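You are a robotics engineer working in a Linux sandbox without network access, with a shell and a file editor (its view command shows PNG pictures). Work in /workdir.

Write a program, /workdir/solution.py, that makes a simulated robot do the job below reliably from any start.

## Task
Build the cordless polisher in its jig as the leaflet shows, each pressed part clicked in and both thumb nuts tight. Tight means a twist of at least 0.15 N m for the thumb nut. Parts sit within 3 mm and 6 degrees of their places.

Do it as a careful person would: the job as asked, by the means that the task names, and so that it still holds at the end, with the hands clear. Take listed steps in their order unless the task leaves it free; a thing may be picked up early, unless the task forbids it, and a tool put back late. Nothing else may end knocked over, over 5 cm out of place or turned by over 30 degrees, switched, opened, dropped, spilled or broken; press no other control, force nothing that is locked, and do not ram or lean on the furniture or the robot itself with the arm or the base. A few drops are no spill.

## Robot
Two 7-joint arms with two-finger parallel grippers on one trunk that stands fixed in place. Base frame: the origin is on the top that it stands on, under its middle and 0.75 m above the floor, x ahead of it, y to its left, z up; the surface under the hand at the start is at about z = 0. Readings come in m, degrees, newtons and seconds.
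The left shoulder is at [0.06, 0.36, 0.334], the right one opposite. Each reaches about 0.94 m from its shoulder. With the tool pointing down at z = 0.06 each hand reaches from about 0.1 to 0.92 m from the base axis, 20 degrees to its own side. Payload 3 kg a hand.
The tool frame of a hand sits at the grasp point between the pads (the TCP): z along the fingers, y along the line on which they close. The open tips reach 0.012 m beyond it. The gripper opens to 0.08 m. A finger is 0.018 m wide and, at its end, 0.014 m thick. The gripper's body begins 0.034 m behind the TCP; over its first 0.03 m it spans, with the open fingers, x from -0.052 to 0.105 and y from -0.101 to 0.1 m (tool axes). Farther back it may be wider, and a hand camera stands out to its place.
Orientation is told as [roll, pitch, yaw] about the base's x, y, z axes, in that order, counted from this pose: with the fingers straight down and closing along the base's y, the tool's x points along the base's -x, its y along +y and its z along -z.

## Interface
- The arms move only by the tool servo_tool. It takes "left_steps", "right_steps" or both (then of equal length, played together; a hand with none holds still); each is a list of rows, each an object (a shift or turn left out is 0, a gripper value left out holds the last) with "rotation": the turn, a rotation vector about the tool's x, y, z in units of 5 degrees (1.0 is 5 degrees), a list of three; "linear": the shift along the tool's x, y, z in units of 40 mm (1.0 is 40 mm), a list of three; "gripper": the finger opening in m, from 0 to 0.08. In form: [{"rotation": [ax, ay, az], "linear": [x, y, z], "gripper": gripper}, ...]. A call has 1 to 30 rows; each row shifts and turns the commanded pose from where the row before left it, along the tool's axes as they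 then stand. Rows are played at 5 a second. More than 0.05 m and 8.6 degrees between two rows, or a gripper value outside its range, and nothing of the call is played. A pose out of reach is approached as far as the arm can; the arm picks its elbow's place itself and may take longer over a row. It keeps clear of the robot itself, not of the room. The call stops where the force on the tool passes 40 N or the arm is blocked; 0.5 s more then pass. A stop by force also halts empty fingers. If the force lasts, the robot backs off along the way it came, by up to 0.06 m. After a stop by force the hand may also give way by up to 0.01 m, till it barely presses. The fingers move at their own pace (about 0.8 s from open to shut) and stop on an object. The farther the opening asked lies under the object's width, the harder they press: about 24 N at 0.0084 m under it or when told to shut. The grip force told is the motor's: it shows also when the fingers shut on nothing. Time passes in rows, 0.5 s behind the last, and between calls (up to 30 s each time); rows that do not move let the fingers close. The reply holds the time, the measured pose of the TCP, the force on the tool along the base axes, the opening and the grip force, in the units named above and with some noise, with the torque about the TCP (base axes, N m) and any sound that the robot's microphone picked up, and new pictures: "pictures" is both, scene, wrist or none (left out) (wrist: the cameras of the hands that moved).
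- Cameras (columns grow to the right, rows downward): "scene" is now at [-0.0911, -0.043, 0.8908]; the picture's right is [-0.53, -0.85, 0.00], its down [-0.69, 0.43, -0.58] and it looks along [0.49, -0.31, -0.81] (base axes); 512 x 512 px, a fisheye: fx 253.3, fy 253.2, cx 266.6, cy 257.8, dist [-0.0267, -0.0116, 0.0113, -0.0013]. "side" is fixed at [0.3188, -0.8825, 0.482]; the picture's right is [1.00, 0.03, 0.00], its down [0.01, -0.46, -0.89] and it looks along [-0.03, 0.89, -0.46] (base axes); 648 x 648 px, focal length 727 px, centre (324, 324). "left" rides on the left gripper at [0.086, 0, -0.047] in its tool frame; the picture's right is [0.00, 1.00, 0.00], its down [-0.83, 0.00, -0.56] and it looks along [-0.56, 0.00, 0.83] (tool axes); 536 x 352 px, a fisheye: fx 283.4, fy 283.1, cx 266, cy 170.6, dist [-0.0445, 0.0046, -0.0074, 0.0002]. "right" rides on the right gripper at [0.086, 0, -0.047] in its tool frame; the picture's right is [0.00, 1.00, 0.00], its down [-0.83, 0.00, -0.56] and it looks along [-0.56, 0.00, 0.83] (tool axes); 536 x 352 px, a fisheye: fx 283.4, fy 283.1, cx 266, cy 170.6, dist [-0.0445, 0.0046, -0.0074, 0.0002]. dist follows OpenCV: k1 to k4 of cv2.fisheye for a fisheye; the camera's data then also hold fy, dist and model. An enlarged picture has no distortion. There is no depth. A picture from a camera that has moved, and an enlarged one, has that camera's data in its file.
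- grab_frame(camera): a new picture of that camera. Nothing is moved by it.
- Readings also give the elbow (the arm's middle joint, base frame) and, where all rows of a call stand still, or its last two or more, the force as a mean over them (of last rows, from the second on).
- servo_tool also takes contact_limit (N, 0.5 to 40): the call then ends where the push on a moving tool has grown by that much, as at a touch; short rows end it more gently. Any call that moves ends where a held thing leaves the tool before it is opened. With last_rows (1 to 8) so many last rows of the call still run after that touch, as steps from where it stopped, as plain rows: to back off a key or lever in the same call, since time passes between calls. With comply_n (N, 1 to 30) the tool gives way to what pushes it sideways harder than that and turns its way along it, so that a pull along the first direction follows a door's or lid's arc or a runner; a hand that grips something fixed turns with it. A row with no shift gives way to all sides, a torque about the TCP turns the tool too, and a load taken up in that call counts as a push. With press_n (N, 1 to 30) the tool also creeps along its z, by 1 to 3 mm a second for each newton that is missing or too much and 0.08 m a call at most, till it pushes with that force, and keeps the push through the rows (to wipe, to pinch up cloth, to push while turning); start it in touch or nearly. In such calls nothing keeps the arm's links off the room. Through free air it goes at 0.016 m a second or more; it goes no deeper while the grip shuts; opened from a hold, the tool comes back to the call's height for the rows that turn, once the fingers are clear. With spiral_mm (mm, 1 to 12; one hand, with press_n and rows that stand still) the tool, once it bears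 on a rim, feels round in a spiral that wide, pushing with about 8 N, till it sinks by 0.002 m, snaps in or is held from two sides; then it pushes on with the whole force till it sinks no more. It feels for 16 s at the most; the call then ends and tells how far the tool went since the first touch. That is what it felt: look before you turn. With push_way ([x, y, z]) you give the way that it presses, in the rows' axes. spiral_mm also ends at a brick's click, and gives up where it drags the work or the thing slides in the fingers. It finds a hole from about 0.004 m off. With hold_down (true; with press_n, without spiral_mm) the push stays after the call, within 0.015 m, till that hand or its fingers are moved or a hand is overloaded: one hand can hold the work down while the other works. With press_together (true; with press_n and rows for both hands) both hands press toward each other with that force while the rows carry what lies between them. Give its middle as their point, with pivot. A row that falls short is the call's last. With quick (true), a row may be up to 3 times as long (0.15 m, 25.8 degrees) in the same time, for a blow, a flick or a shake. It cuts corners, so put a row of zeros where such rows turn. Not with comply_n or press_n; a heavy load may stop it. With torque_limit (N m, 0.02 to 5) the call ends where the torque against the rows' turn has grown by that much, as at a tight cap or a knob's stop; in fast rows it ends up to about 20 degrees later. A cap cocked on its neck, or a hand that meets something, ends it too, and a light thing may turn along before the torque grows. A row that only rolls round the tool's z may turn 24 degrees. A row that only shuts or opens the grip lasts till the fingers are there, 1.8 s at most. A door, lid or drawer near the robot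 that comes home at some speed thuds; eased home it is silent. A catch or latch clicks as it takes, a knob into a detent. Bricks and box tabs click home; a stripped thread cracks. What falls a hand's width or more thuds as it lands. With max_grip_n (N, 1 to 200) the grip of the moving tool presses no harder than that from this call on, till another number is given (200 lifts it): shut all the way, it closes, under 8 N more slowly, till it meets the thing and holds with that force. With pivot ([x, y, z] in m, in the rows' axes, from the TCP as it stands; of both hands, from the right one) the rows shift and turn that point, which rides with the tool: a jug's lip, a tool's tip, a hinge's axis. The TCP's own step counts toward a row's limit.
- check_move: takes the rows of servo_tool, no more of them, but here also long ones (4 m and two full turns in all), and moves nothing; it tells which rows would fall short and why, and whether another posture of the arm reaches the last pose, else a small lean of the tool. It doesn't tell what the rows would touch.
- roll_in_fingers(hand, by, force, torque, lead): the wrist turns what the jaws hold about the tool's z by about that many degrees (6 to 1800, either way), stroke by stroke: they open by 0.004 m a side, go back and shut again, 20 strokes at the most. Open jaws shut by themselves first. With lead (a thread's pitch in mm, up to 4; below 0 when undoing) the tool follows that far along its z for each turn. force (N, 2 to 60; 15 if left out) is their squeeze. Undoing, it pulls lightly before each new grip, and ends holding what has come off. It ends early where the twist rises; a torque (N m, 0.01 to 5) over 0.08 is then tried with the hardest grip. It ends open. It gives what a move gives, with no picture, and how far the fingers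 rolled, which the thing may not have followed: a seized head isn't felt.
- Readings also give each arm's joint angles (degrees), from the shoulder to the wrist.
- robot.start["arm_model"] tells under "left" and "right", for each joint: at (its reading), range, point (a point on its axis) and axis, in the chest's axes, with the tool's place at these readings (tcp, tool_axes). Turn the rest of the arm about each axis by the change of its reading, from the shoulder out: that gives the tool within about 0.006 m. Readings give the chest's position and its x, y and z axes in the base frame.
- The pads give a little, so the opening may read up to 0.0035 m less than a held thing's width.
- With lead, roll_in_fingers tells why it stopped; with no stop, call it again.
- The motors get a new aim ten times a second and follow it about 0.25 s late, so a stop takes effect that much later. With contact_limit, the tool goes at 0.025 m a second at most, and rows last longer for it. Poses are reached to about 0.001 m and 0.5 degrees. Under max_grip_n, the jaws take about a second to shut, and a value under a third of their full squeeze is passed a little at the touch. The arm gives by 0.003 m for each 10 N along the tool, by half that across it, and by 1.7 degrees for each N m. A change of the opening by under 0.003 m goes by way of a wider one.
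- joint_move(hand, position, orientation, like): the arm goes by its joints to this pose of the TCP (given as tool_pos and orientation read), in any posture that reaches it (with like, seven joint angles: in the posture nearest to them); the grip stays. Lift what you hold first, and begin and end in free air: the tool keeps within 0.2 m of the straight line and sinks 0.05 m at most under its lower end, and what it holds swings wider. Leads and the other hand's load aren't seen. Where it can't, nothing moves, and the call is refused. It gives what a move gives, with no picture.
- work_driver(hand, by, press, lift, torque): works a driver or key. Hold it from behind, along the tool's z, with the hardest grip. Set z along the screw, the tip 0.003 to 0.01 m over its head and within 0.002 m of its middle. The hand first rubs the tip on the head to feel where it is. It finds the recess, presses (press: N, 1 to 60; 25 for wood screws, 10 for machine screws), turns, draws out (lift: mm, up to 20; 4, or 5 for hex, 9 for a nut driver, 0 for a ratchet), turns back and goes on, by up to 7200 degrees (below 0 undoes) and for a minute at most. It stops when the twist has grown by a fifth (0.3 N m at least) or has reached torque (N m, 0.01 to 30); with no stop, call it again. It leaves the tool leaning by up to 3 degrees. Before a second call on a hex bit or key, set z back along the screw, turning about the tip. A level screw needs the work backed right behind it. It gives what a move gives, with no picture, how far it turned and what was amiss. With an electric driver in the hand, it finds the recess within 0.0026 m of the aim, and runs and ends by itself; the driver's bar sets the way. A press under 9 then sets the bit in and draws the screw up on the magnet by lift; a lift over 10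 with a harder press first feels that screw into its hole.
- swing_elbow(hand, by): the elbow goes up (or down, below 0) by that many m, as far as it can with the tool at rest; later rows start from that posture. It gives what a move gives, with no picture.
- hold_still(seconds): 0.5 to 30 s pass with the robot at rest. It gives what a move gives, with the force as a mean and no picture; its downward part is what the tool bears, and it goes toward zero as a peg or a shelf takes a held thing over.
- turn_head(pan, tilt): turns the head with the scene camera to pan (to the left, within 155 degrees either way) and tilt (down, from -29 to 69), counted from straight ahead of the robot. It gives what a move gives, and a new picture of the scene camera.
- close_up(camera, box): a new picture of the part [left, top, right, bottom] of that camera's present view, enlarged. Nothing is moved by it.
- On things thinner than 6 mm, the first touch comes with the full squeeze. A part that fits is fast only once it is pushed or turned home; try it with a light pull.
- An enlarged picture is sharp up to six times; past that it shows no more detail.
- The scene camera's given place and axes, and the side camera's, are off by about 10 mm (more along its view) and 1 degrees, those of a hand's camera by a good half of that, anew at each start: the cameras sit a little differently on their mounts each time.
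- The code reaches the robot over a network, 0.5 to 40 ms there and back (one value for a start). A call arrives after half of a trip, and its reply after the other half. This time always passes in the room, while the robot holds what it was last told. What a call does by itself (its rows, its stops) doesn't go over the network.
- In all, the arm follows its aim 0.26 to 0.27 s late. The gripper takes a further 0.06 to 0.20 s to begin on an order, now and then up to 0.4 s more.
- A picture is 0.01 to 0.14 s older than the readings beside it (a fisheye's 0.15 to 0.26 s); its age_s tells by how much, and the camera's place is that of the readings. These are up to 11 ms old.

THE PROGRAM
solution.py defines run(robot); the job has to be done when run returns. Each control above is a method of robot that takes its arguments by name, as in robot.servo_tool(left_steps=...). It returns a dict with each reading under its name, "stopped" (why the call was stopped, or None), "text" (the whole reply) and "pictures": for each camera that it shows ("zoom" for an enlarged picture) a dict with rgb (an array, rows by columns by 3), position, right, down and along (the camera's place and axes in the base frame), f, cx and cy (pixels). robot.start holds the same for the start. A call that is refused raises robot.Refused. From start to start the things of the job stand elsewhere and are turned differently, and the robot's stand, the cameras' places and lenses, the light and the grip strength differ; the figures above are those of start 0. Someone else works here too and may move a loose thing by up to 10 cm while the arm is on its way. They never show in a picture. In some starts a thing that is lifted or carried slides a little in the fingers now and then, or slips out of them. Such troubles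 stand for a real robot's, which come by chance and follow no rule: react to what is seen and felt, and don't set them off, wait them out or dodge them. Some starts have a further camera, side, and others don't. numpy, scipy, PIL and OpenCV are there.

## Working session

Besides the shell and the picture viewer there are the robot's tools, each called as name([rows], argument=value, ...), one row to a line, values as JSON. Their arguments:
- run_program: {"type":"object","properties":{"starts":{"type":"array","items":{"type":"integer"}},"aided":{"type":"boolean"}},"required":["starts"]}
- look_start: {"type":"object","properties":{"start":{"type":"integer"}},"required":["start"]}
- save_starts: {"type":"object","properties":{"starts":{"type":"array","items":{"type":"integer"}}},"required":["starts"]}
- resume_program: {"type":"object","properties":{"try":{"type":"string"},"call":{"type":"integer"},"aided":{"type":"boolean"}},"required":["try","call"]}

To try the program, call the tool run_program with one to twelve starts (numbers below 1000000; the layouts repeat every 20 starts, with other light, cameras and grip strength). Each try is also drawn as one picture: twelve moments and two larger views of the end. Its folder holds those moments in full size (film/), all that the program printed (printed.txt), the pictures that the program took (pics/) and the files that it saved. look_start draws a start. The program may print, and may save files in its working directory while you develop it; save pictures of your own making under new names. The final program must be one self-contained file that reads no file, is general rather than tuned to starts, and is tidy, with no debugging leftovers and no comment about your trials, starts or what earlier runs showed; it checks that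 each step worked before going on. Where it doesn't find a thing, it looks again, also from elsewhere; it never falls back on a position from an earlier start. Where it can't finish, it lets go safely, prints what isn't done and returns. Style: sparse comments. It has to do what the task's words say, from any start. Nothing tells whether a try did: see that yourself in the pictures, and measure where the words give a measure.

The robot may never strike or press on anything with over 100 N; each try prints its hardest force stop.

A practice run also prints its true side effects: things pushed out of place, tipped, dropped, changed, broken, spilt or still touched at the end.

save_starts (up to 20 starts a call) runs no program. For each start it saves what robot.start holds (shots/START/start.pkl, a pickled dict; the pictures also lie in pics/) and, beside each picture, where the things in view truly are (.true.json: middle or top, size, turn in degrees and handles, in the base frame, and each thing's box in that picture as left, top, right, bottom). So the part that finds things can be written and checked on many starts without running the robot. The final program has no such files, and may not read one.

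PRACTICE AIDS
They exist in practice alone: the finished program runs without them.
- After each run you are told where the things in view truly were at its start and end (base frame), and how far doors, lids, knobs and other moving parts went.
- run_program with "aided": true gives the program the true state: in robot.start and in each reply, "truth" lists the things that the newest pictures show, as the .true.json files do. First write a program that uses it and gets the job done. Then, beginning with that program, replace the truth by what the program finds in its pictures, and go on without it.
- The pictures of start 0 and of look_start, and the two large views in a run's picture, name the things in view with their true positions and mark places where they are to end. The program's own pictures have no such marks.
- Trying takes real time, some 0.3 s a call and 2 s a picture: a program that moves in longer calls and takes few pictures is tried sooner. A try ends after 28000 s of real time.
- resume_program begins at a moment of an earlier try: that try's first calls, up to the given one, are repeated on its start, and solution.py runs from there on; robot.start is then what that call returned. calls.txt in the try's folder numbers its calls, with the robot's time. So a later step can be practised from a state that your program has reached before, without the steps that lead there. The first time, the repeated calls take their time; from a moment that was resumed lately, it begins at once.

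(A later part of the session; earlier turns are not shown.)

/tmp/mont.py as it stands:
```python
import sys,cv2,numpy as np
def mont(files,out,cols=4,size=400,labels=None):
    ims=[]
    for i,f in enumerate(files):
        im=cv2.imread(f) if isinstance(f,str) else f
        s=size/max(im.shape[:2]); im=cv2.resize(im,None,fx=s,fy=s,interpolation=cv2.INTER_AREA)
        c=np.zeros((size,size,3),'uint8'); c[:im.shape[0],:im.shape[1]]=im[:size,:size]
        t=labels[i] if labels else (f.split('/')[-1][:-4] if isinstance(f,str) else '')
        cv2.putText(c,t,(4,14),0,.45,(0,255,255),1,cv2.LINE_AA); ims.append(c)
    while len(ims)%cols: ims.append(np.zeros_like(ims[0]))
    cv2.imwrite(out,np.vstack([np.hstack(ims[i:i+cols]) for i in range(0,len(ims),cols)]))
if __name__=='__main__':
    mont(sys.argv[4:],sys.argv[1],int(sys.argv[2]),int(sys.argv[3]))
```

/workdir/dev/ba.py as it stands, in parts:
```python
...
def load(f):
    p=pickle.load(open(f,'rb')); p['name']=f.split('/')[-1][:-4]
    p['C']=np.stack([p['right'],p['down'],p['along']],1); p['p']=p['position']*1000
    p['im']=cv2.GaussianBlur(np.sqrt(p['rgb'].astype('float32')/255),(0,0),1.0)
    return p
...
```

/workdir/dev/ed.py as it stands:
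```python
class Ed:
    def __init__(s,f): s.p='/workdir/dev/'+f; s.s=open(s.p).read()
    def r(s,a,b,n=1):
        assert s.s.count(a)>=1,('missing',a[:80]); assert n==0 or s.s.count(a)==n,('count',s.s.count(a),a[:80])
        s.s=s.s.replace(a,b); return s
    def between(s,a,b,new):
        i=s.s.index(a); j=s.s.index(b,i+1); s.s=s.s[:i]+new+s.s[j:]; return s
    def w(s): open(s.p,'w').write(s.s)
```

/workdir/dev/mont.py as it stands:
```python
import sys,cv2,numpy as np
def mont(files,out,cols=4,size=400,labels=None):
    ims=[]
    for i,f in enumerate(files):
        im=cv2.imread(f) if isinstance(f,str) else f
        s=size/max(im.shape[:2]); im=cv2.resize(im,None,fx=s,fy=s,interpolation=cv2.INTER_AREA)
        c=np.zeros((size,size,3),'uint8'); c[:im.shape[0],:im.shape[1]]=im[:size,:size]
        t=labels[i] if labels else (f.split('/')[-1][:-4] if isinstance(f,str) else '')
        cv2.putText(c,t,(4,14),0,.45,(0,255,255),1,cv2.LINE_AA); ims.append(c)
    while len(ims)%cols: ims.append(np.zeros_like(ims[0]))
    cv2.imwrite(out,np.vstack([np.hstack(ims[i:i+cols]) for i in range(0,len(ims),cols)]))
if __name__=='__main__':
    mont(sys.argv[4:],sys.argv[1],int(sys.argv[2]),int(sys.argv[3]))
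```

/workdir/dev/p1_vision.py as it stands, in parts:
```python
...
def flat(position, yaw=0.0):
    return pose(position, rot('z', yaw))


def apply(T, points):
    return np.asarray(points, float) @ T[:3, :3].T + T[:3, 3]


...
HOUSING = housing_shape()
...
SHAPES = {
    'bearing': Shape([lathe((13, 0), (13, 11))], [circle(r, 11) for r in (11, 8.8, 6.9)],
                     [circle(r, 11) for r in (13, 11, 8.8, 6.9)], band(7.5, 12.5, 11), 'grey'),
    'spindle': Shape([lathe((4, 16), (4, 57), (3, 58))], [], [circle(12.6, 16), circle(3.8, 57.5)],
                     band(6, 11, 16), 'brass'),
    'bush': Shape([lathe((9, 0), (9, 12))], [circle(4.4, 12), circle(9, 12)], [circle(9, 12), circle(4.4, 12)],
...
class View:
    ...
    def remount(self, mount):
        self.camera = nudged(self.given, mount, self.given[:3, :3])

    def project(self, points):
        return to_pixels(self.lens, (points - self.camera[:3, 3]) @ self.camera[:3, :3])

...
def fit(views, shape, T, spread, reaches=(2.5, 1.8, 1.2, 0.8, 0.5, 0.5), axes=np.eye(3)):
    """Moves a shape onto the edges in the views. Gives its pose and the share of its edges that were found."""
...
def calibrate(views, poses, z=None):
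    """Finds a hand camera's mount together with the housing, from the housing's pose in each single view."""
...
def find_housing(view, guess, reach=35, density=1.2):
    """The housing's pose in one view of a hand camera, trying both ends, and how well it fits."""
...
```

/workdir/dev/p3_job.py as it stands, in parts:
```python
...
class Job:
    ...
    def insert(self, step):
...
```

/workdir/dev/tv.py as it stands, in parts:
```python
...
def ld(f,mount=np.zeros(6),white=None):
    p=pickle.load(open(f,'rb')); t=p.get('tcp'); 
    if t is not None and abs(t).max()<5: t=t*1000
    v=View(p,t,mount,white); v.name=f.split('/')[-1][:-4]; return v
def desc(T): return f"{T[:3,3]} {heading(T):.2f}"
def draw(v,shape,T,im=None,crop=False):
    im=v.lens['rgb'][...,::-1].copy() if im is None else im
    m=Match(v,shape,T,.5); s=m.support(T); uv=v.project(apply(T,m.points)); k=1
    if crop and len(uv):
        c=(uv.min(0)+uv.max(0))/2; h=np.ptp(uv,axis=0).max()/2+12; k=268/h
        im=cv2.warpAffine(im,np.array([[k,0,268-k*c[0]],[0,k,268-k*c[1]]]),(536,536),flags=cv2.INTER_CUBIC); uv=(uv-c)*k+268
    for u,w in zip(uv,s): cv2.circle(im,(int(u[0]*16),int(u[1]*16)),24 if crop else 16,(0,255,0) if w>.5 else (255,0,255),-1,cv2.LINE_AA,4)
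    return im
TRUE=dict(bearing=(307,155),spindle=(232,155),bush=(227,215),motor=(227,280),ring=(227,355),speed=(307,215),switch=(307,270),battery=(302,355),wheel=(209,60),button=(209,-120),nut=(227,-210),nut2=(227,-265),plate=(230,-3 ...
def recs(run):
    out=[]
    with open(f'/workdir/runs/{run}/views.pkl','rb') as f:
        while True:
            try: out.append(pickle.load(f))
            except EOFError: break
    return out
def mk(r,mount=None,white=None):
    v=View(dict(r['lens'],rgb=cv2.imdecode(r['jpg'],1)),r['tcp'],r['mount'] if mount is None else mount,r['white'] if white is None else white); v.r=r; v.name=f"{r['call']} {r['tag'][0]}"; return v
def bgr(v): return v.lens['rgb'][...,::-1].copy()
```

```bash
cd /workdir; cp /tmp/cal3.pkl /tmp/cal4.pkl dev/; python - <<'E'
import json
d=json.load(open('shots/0/pics/000_side.true.json'))
th=d if isinstance(d,list) else d.get('things')
for t in th: print({k:v for k,v in t.items() if k not in('box',)})
E
cat > /tmp/t5.py <<'E'
import sys; sys.path.insert(0,'/workdir/dev')
from tv import *
C=pickle.load(open('dev/cal3.pkl','rb')); C4=pickle.load(open('dev/cal4.pkl','rb'))
def crop(v,k,T):
    uv=v.project(apply(T,np.vstack(SHAPES[k].solids))); c=(uv.min(0)+uv.max(0))/2; h=np.ptp(uv,axis=0).max()*.62+12; s=268/h
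    return cv2.warpAffine(bgr(v),np.array([[s,0,268-s*c[0]],[0,s,268-s*c[1]]]),(536,536),flags=cv2.INTER_CUBIC)
ims=[]
for ab in 'ab':
    v=ld(f'runs/006_start0/R_motor_{ab}.pkl',C['R'][0],C['R'][2]); ims.append(crop(v,'motor',flat([227,280,6],90)))
for s in (1,2,3,4):
    for r in recs(f'021_start{s}'):
        if r['tag'][0]=='inspect' and r['tag'][1]=='motor': ims.append(crop(mk(r,C4[s,r['hand']][0]),'motor',flat([227,280,6],90)))
mont(ims[:6],'/tmp/a.png',3,500,['']*9)
E
python /tmp/t5.py
```

```text
{'name': 'ball bearing', 'centre': [0.307, 0.155, 0.012], 'size': [0.026, 0.026, 0.011], 'yaw': -90.0, 'tilt': 0, 'foot_top_z': [0.006, 0.017]}
{'name': 'spindle bush', 'centre': [0.227, 0.215, 0.012], 'size': [0.018, 0.018, 0.012], 'yaw': -90.0, 'tilt': 0, 'foot_top_z': [0.006, 0.018]}
{'name': 'motor', 'centre': [0.227, 0.285, 0.017], 'size': [0.054, 0.028, 0.022], 'yaw': -90.0, 'tilt': 0, 'foot_top_z': [0.006, 0.028]}
{'name': 'battery pack', 'centre': [0.302, 0.355, 0.016], 'size': [0.068, 0.038, 0.02], 'yaw': -90.0, 'tilt': 0, 'foot_top_z': [0.006, 0.026]}
{'name': 'top shell', 'centre': [0.316, -0.327, 0.018], 'size': [0.274, 0.056, 0.024], 'yaw': -90.0, 'tilt': 0, 'foot_top_z': [0.006, 0.03]}
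{'name': 'balance ring', 'centre': [0.227, 0.355, 0.012], 'size': [0.032, 0.032, 0.012], 'yaw': -90.0, 'tilt': 0, 'foot_top_z': [0.006, 0.018]}
{'name': 'geared spindle', 'centre': [0.232, 0.155, 0.035], 'size': [0.027, 0.027, 0.058], 'yaw': -90.0, 'tilt': 0, 'foot_top_z': [0.006, 0.064]}
{'name': 'speed control', 'centre': [0.307, 0.215, 0.028], 'size': [0.018, 0.036, 0.043], 'yaw': -90.0, 'tilt': 0, 'foot_top_z': [0.006, 0.049]}
{'name': 'switch', 'centre': [0.307, 0.27, 0.028], 'size': [0.016, 0.024, 0.043], 'yaw': -90.0, 'tilt': 0, 'foot_top_z': [0.006, 0.049]}
{'name': 'thumb nut', 'centre': [0.227, -0.21, 0.012], 'size': [0.02, 0.02, 0.012], 'yaw': -90.0, 'tilt': 0, 'foot_top_z': [0.006, 0.018]}
{'name': 'thumb nut', 'centre': [0.227, -0.265, 0.012], 'size': [0.02, 0.02, 0.012], 'yaw': -90.0, 'tilt': 0, 'foot_top_z': [0.006, 0.018]}
{'name': 'speed wheel', 'centre': [0.209, 0.06, 0.012], 'size': [0.016, 0.016, 0.011], 'yaw': -90.0, 'tilt': 0, 'foot_top_z': [0.006, 0.017]}
{'name': 'power button', 'centre': [0.209, -0.12, 0.012], 'size': [0.017, 0.017, 0.012], 'yaw': -90.0, 'tilt': 0, 'foot_top_z': [0.006, 0.018]}
{'name': 'backing plate', 'centre': [0.23, -0.345, 0.02], 'size': [0.05, 0.05, 0.027], 'yaw': -90.0, 'tilt': 0, 'foot_top_z': [0.006, 0.033]}
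{'name': 'polishing pad', 'centre': [0.23, -0.43, 0.017], 'size': [0.056, 0.056, 0.022], 'yaw': -90.0, 'tilt': 0, 'foot_top_z': [0.006, 0.028]}
{'name': 'white helmet right vent slider', 'centre': [0.702, -0.182, 0.246], 'handles': [[0.702, -0.182, 0.246]], 'moves': 'slides', 'axis': [-0.52, -0.65, 0.55], 'now': -0.0, 'shut_open': [0.0, 0.009]}
```

View /tmp/a.png

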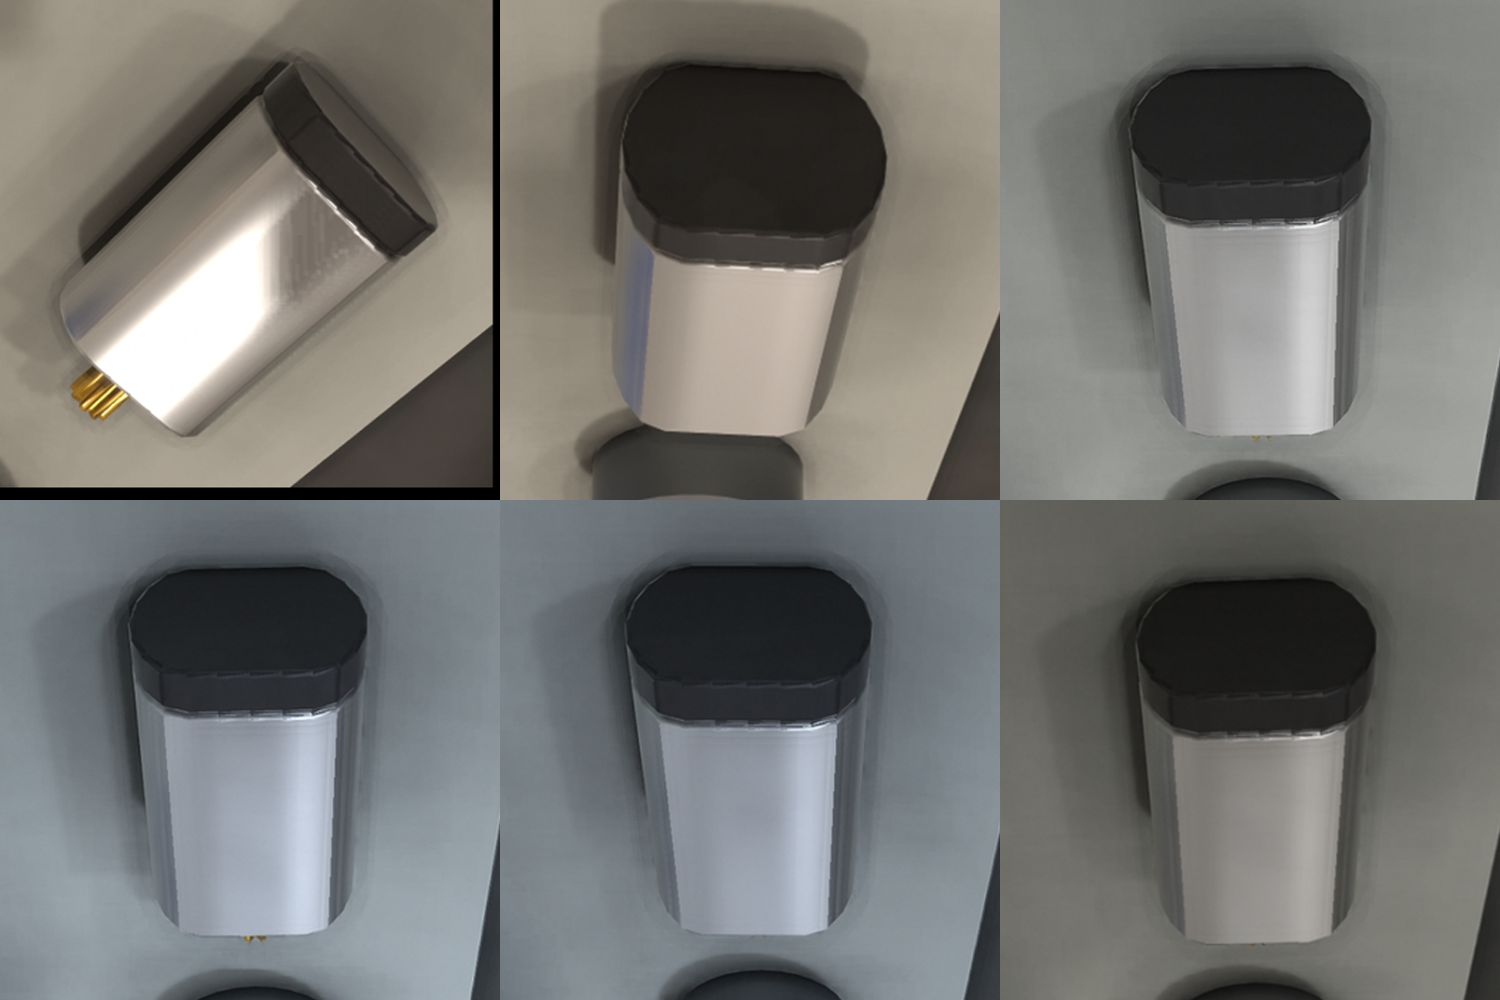

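```bash
cd /workdir; cat > /tmp/e.py <<'E'
import sys; sys.path.insert(0,'/workdir/dev')
from ed import Ed
Ed('p1_vision.py').r('''    return max(fits, key=lambda f: f[1])


def spot''','''    T = max(fits, key=lambda f: f[1])[0]
    fits += [fit([view], HOUSING, T @ flat(shift), [5, 5, 8, 1, 1, 3], (1.2, 0.8, 0.8, 0.5, 0.5))
             for shift in ((0, 0, 0), (2.5, 0, 0), (-2.5, 0, 0), (0, 2.5, 0), (0, -2.5, 0))]
    return max(fits, key=lambda f: f[1])


def spot''').w()
E
python /tmp/e.py
cat > /tmp/t6.py <<'E'
import sys; sys.path.insert(0,'/workdir/dev')
from tv import *
out={}
for s in (1,2,3,4):
    R=recs(f'021_start{s}')
    for h in ('left','right'):
        V=[mk(r,np.zeros(6)) for r in R if r['tag'][0]=='cal' and r['hand']==h]
        t=time.time(); F=[find_housing(v,flat([272,-30,5],90)) for v in V]; P=[f[0] for f in F]
        m0,T0,q0=calibrate(V,P)
        m,T,q=calibrate(V,P,6); print(s,h,np.array([f[1] for f in F]),m,desc(T),np.array(q),'free z %.2f'%T0[2,3],round(time.time()-t,1))
        out[s,h]=(m,T,V)
pickle.dump({k:v[:2] for k,v in out.items()},open('dev/cal4.pkl','wb'))
m,T,V=out[3,'right']
mont([draw(v,HOUSING,T) for v in V],'/tmp/a.png',2,800,['']*4)
E
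python /tmp/t6.py
```

```text
1 left [0.84 0.75 0.83 0.91] [ 3.43 -0.29 -3.89 -0.59 -0.09  0.09] [272.04 -29.96   6.  ] 90.17 [0.83 0.75 0.8  0.9 ] free z 6.45 9.4
1 right [0.82 0.81 0.76 0.9 ] [ 2.23 -2.76 -5.46 -0.04 -0.38  0.28] [271.94 -30.08   6.  ] 89.93 [0.8  0.8  0.66 0.88] free z 5.37 9.5
2 left [0.87 0.74 0.74 0.87] [-2.74 -3.06 -6.94  0.18 -0.06 -0.18] [271.74 -29.69   6.  ] 89.99 [0.87 0.74 0.74 0.83] free z 6.30 9.4
2 right [0.82 0.78 0.73 0.9 ] [-1.89  0.44 -9.34  0.44  0.36  0.5 ] [271.76 -29.62   6.  ] 90.00 [0.81 0.75 0.72 0.9 ] free z 5.17 9.5
3 left [0.82 0.76 0.76 0.88] [-2.69 -1.1   2.76 -0.01  0.14 -0.11] [272.09 -30.15   6.  ] 90.01 [0.82 0.73 0.78 0.88] free z 5.89 9.5
3 right [0.86 0.83 0.75 0.93] [ 2.74 -2.83  6.35 -0.22  0.05  0.3 ] [271.91 -29.98   6.  ] 90.02 [0.86 0.82 0.75 0.92] free z 5.86 9.6
4 left [0.78 0.68 0.74 0.88] [-1.12  2.87  2.7   0.35 -0.53  0.12] [271.97 -29.92   6.  ] 89.91 [0.78 0.67 0.75 0.86] free z 6.02 9.2
4 right [0.74 0.76 0.73 0.92] [-4.85  3.39 -4.18  0.4  -0.1  -0.21] [271.09 -29.17   6.  ] 90.02 [0.63 0.73 0.72 0.64] free z 6.50 9.0
```

View /tmp/a.png

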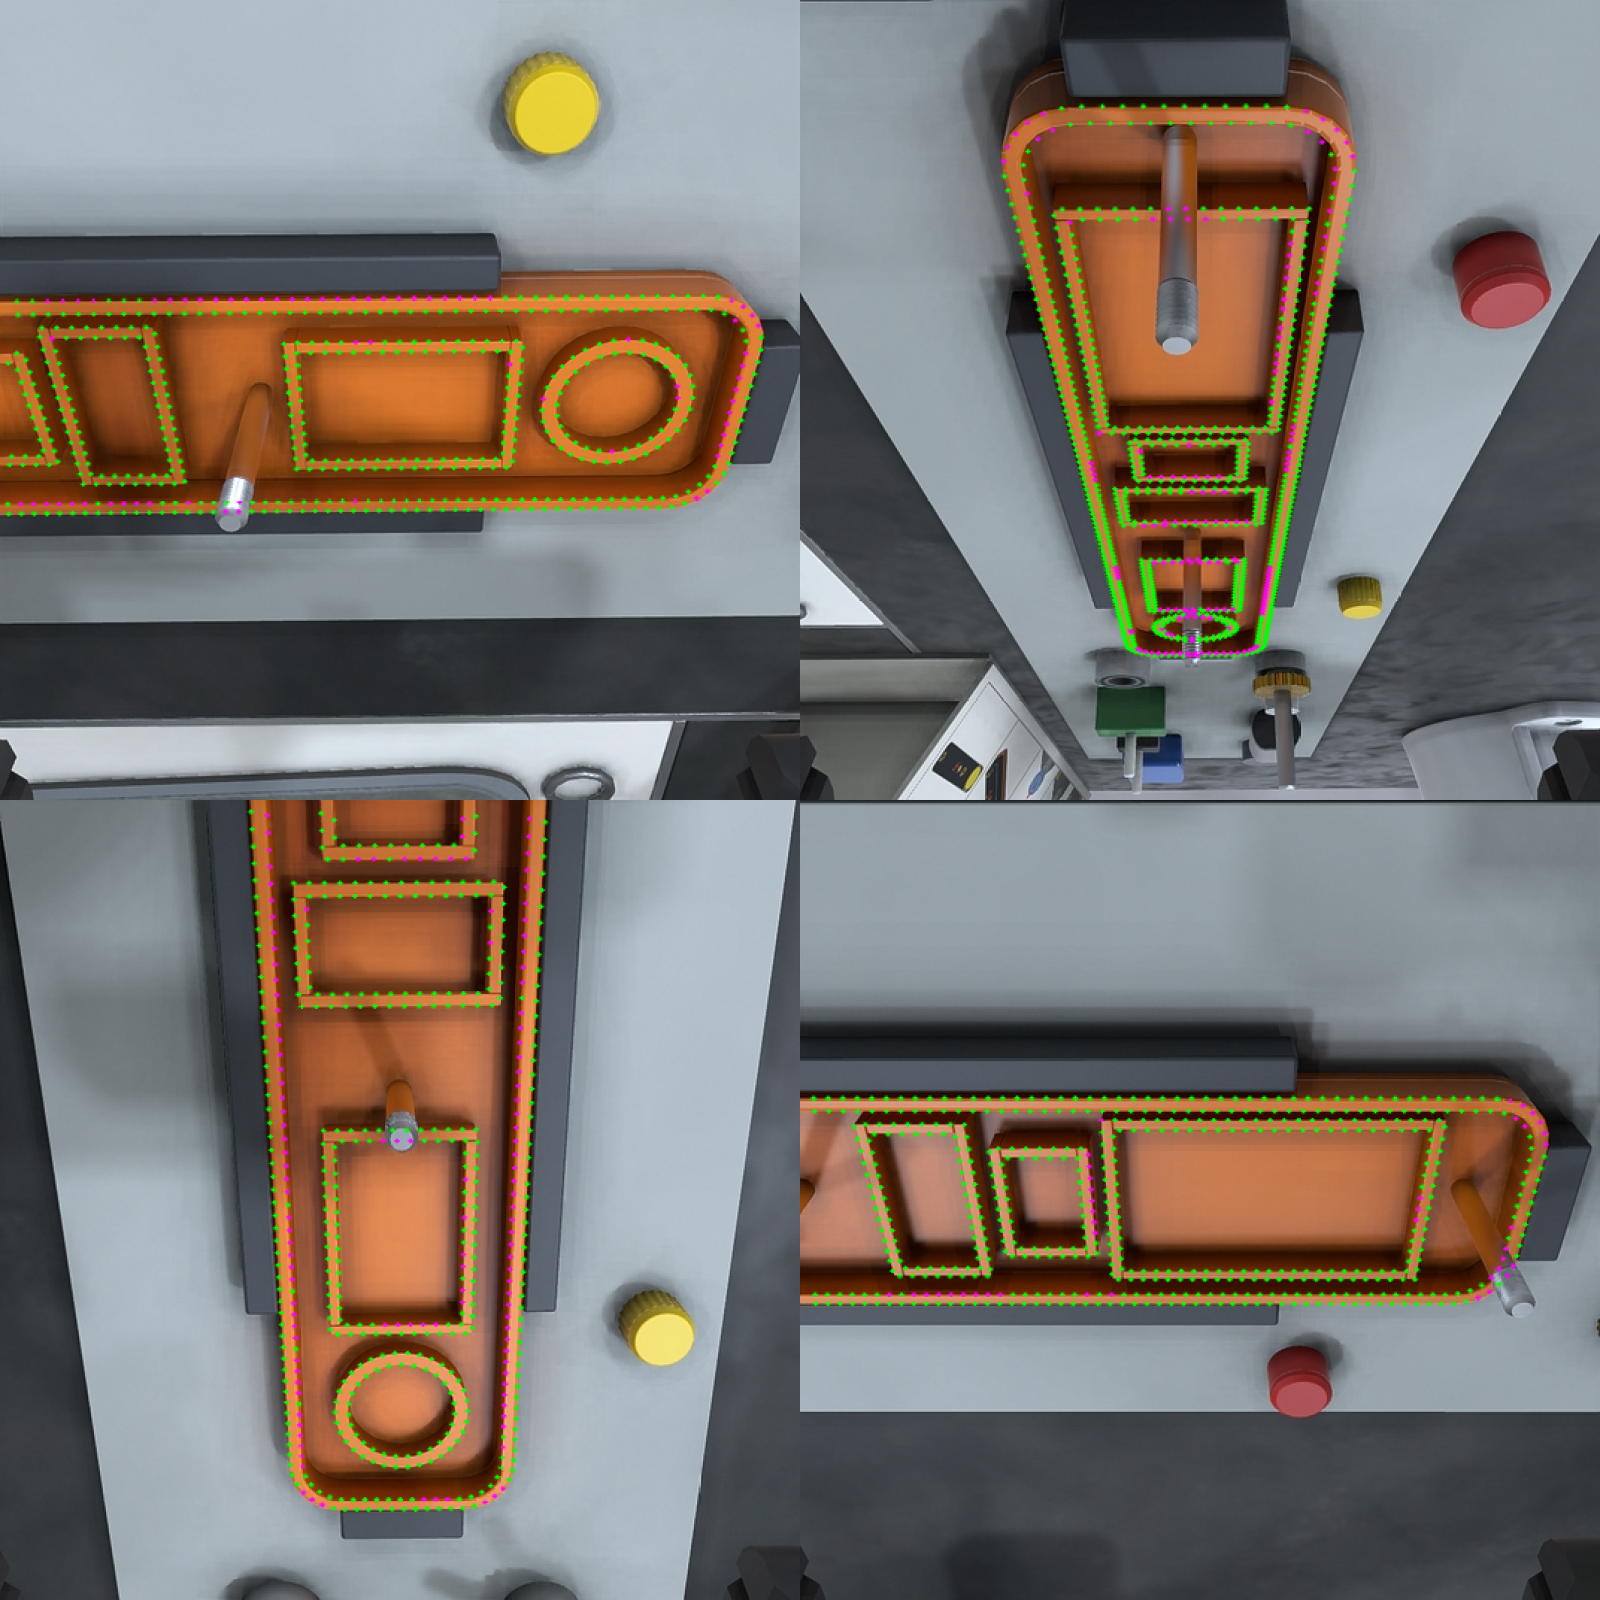

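```bash
cd /workdir; cat > /tmp/t7.py <<'E'
import sys; sys.path.insert(0,'/workdir/dev')
from tv import *
for s in (3,4):
    R=recs(f'021_start{s}')
    for r in R:
        if r['tag'][0]=='cal':
            v=mk(r,np.zeros(6)); print(s,r['hand'],r['call'],(np.array(r['lens']['position'])*1000-v.given[:3,3]),r['tcp'],{k:x for k,x in r['lens'].items() if k in('age_s','f','cx','cy')})
R=recs('021_start4'); V=[mk(r,np.zeros(6)) for r in R if r['tag'][0]=='cal' and r['hand']=='right']
F=[find_housing(v,flat([272,-30,5],90)) for v in V]
for v,(T,q) in zip(V,F): print(desc(T),q,Rot.from_matrix(T[:3,:3]).as_euler('xyz',degrees=True))
for drop in range(4):
    W=[v for i,v in enumerate(V) if i!=drop]; P=[f[0] for i,f in enumerate(F) if i!=drop]
    m,T,q=calibrate(W,P,6); print(drop,m,desc(T),np.array(q))
E
python /tmp/t7.py; grep -n "" runs/021_start4/calls.txt | sed -n 28,45p | cut -c1-200; head -12 runs/021_start4/printed.txt | cut -c1-200
```

```text
3 left 8 [-0.24  1.01  0.86] [ 269.2 -109.2  123.4] {'f': 547.8, 'cx': 270.4, 'cy': 274.6, 'age_s': 0.154}
3 left 11 [-0.74  0.93  0.61] [271.2  87.6 110.8] {'f': 542.5, 'cx': 265.2, 'cy': 269.4, 'age_s': 0.155}
3 left 14 [-0.77  0.28  0.46] [275.1 -97.  126.9] {'f': 546.8, 'cx': 275.8, 'cy': 264.1, 'age_s': 0.161}
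3 left 17 [-0.76  0.52  0.7 ] [291.7  29.6 127.3] {'f': 541.4, 'cx': 270.4, 'cy': 274.7, 'age_s': 0.154}
3 right 32 [-0.61  0.67  0.58] [253.8  29.6 123.9] {'f': 548.3, 'cx': 270.4, 'cy': 269.4, 'age_s': 0.171}
3 right 35 [-0.67  0.68  0.34] [ 270.5 -150.6  115.7] {'f': 553.8, 'cx': 273.1, 'cy': 264.1, 'age_s': 0.179}
3 right 38 [-0.84  0.41  0.46] [276.   37.6 130.1] {'f': 546.8, 'cx': 265.2, 'cy': 277.3, 'age_s': 0.182}
3 right 41 [-0.92  0.31  0.31] [292.1 -89.  131.3] {'f': 548.3, 'cx': 265.2, 'cy': 272.0, 'age_s': 0.159}
4 left 8 [-0.98  0.02  0.68] [ 262.1 -100.6  122.7] {'f': 548.3, 'cx': 270.4, 'cy': 272.0, 'age_s': 0.245}
4 left 11 [-1.11 -0.02  0.97] [265.9  88.7 112.3] {'f': 546.8, 'cx': 260.0, 'cy': 274.6, 'age_s': 0.228}
4 left 14 [-1.   -0.25  0.69] [276.8 -95.  128.1] {'f': 560.4, 'cx': 273.0, 'cy': 269.4, 'age_s': 0.228}
4 left 17 [-1.52 -0.27  0.79] [293.8  30.6 121.2] {'f': 533.2, 'cx': 278.3, 'cy': 253.7, 'age_s': 0.226}
4 right 32 [-1.16 -0.23  0.31] [253.5  29.3 121.7] {'f': 542.0, 'cx': 265.2, 'cy': 261.5, 'age_s': 0.177}
4 right 35 [-1.17 -0.46  0.48] [ 271.6 -138.8  104.2] {'f': 540.9, 'cx': 270.4, 'cy': 277.3, 'age_s': 0.195}
4 right 38 [-1.16 -0.18  0.37] [266.2  39.4 122.3] {'f': 553.2, 'cx': 267.8, 'cy': 258.8, 'age_s': 0.186}
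4 right 41 [-1.41 -0.9   0.42] [284.4 -87.1 119. ] {'f': 546.2, 'cx': 257.3, 'cy': 266.8, 'age_s': 0.175}
[272.53 -24.03  -0.01] 90.05 0.7409177208006138 [-0.57 -0.37 90.05]
[265.97 -27.6    2.96] 90.02 0.7577778489104591 [ 0.26 -0.2  90.02]
[265.77 -29.8    1.63] 89.89 0.7277677987290234 [ 0.34 -0.11 89.89]
[270.59 -36.66   1.34] 89.96 0.9169957267987319 [ 0.27  0.18 89.96]
0 [-6.05  1.96 -4.39  0.27 -0.08 -0.16] [272.28 -30.32   6.  ] 90.03 [0.75 0.74 0.92]
1 [-5.38  6.45 -5.93  1.28 -0.12 -0.07] [271.1 -29.9   6. ] 89.86 [0.72 0.5  0.72]
2 [-8.2   2.56 -4.96  0.37  0.61 -1.05] [271.13 -30.28   6.  ] 91.07 [0.65 0.74 0.91]
3 [-4.73  3.35 -4.18  0.4  -0.13 -0.24] [271.05 -29.19   6.  ] 90.02 [0.64 0.73 0.71]
28:28 80.7 s joint_move
29:29 84.3 s joint_move
30:30 84.3 s check_move
31:31 88.5 s servo_tool
32:32 88.5 s close_up
33:33 90.3 s check_move
34:34 95.4 s servo_tool
35:35 95.4 s close_up
36:36 97.7 s check_move
37:37 100.0 s servo_tool
38:38 100.1 s close_up
39:39 102.3 s check_move
40:40 105.6 s servo_tool
41:41 105.7 s close_up
42:42 108.4 s check_move
43:43 111.7 s servo_tool
44:44 111.8 s close_up
45:45 129.2 s check_move
  13 cal view [268.88 -27.11   7.5 ] 90.21 0.78
  19 cal view [275.37 -26.28   6.14] 90.43 0.69
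  23 cal view [274.48 -27.34   8.14] 90.23 0.74
  28 cal view [275.25 -32.79   7.58] 90.32 0.88
  28 CAL left [-1.13  2.87  2.69  0.34 -0.52  0.12] [271.97 -29.92   6.02] 89.91 [0.78 0.67 0.75 0.86]
  88 cal view [272.47 -24.03  -0.01] 90.04 0.73
  95 cal view [265.98 -27.62   2.96] 90.02 0.76
 100 cal view [265.77 -29.8    1.63] 89.89 0.73
 106 cal view [270.6  -36.66   1.34] 89.96 0.92
 106 CAL right [-4.84  3.82 -4.68  0.44 -0.1  -0.18] [271.08 -29.1    6.5 ] 90.00 [0.65 0.73 0.73 0.63]
 150 == ball bearing call 50
 150    seen {'bearing': [(0.93, [306, 156]), (np.float64(0.55), [438, 85])], 'spindle': [(0.88, [231, 155]), (0.56, [372, -333])], 'bush': [(0.92, [226, 215])], 'motor': [(0.56, [228, 280])], 'switch
```

```bash
cd /workdir; cat > /tmp/t7.py <<'E'
import sys; sys.path.insert(0,'/workdir/dev')
from tv import *
R=recs('021_start4'); V=[mk(r,np.zeros(6)) for r in R if r['tag'][0]=='cal' and r['hand']=='right']
F=[find_housing(v,flat([272,-30,5],90)) for v in V]
T0=F[0][0]
for du in (-4,-3,-2,-1,0,1,2,3,4):
    T,q=fit([V[0]],HOUSING,T0@flat([du,0,0]),[5,5,8,1,1,3],(1.2,.8,.8,.5,.5)); print(du,desc(T),round(q,2))
m,T,q=calibrate(V[1:],[f[0] for f in F[1:]],6); V[0].remount(m)
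T1,q=fit([V[0]],HOUSING,T,[5,5,8,1,1,3],(1.2,.8,.8,.5,.5)); print(desc(T1),q)
a=draw(V[0],HOUSING,T); b=draw(V[0],HOUSING,T1)
mont([a,b],'/tmp/a.png',2,800,['']*4)
E
python /tmp/t7.py
```

```text
-4 [271.76 -28.08   1.04] 89.78 0.44
-3 [271.02 -27.68   1.97] 89.95 0.44
-2 [272.52 -24.03  -0.02] 90.05 0.74
-1 [272.51 -24.03  -0.02] 90.05 0.74
0 [272.52 -24.03  -0.01] 90.06 0.74
1 [272.51 -24.03  -0.  ] 90.06 0.74
2 [274.88 -23.22  -3.23] 90.34 0.56
3 [273.86 -22.69  -1.76] 89.87 0.5
4 [275.33 -20.21  -3.66] 89.65 0.41
[270.97 -30.38   4.38] 90.15 0.7428022961859266
```

View /tmp/a.png

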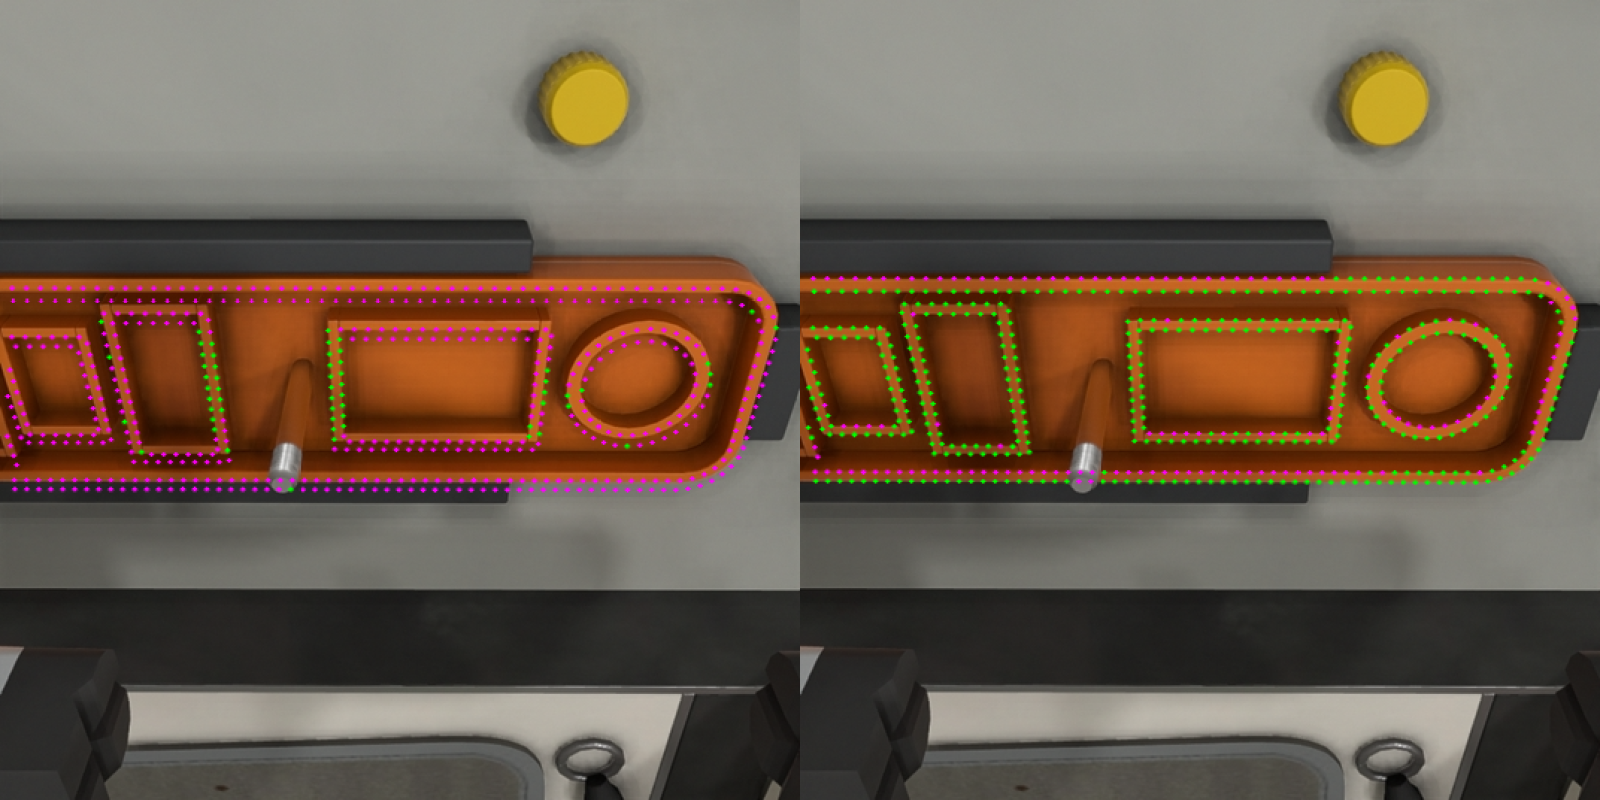

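```bash
cd /workdir; cat > /tmp/e.py <<'E'
import sys; sys.path.insert(0,'/workdir/dev')
from ed import Ed
Ed('p1_vision.py').between('''    T = max(fits, key=lambda f: f[1])[0]
    fits +=''','''    return max(fits, key=lambda f: f[1])


def spot''','').w()
E
python /tmp/e.py
cat >> dev/tv.py <<'E'
def dataset(kinds=None):
    """kind -> [(view, true pose)] of loose parts"""
    C=pickle.load(open('/workdir/dev/cal3.pkl','rb')); C4=pickle.load(open('/workdir/dev/cal4.pkl','rb')); D={k:[] for k in SHAPES}
    for f in sorted(glob.glob('/workdir/runs/006_start0/[RL]_*_[ab].pkl')):
        h,n,ab=f.split('/')[-1][:-4].split('_'); k='lid' if n[:3]=='top' else n
        D[k].append((ld(f,C[h][0],C[h][2]),flat(np.r_[TRUE[k],6],90)))
    for s in (1,2,3,4):
        nuts=0
        for r in recs(f'021_start{s}'):
            if r['tag'][0]=='inspect' and (s,r['hand'])!=(4,'right'):
                k=r['tag'][1]; key=k
                if k=='nut': key='nut2' if nuts else 'nut'; nuts+=1
                D[k].append((mk(r,C4[s,r['hand']][0]),flat(np.r_[TRUE[key],6],90)))
    return D
E
cat > /tmp/t5.py <<'E'
import sys; sys.path.insert(0,'/workdir/dev')
from tv import *
D=dataset(); ims=[];lab=[]
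for k in sys.argv[1].split(','):
    for v,T in [D[k][i] for i in (0,1,-1)]: ims.append(draw(v,SHAPES[k],T,crop=True)); lab.append(k)
mont(ims,'/tmp/a.png',3,480,lab)
E
python /tmp/t5.py spindle,battery,speed,button
```

```text
(no output)
```

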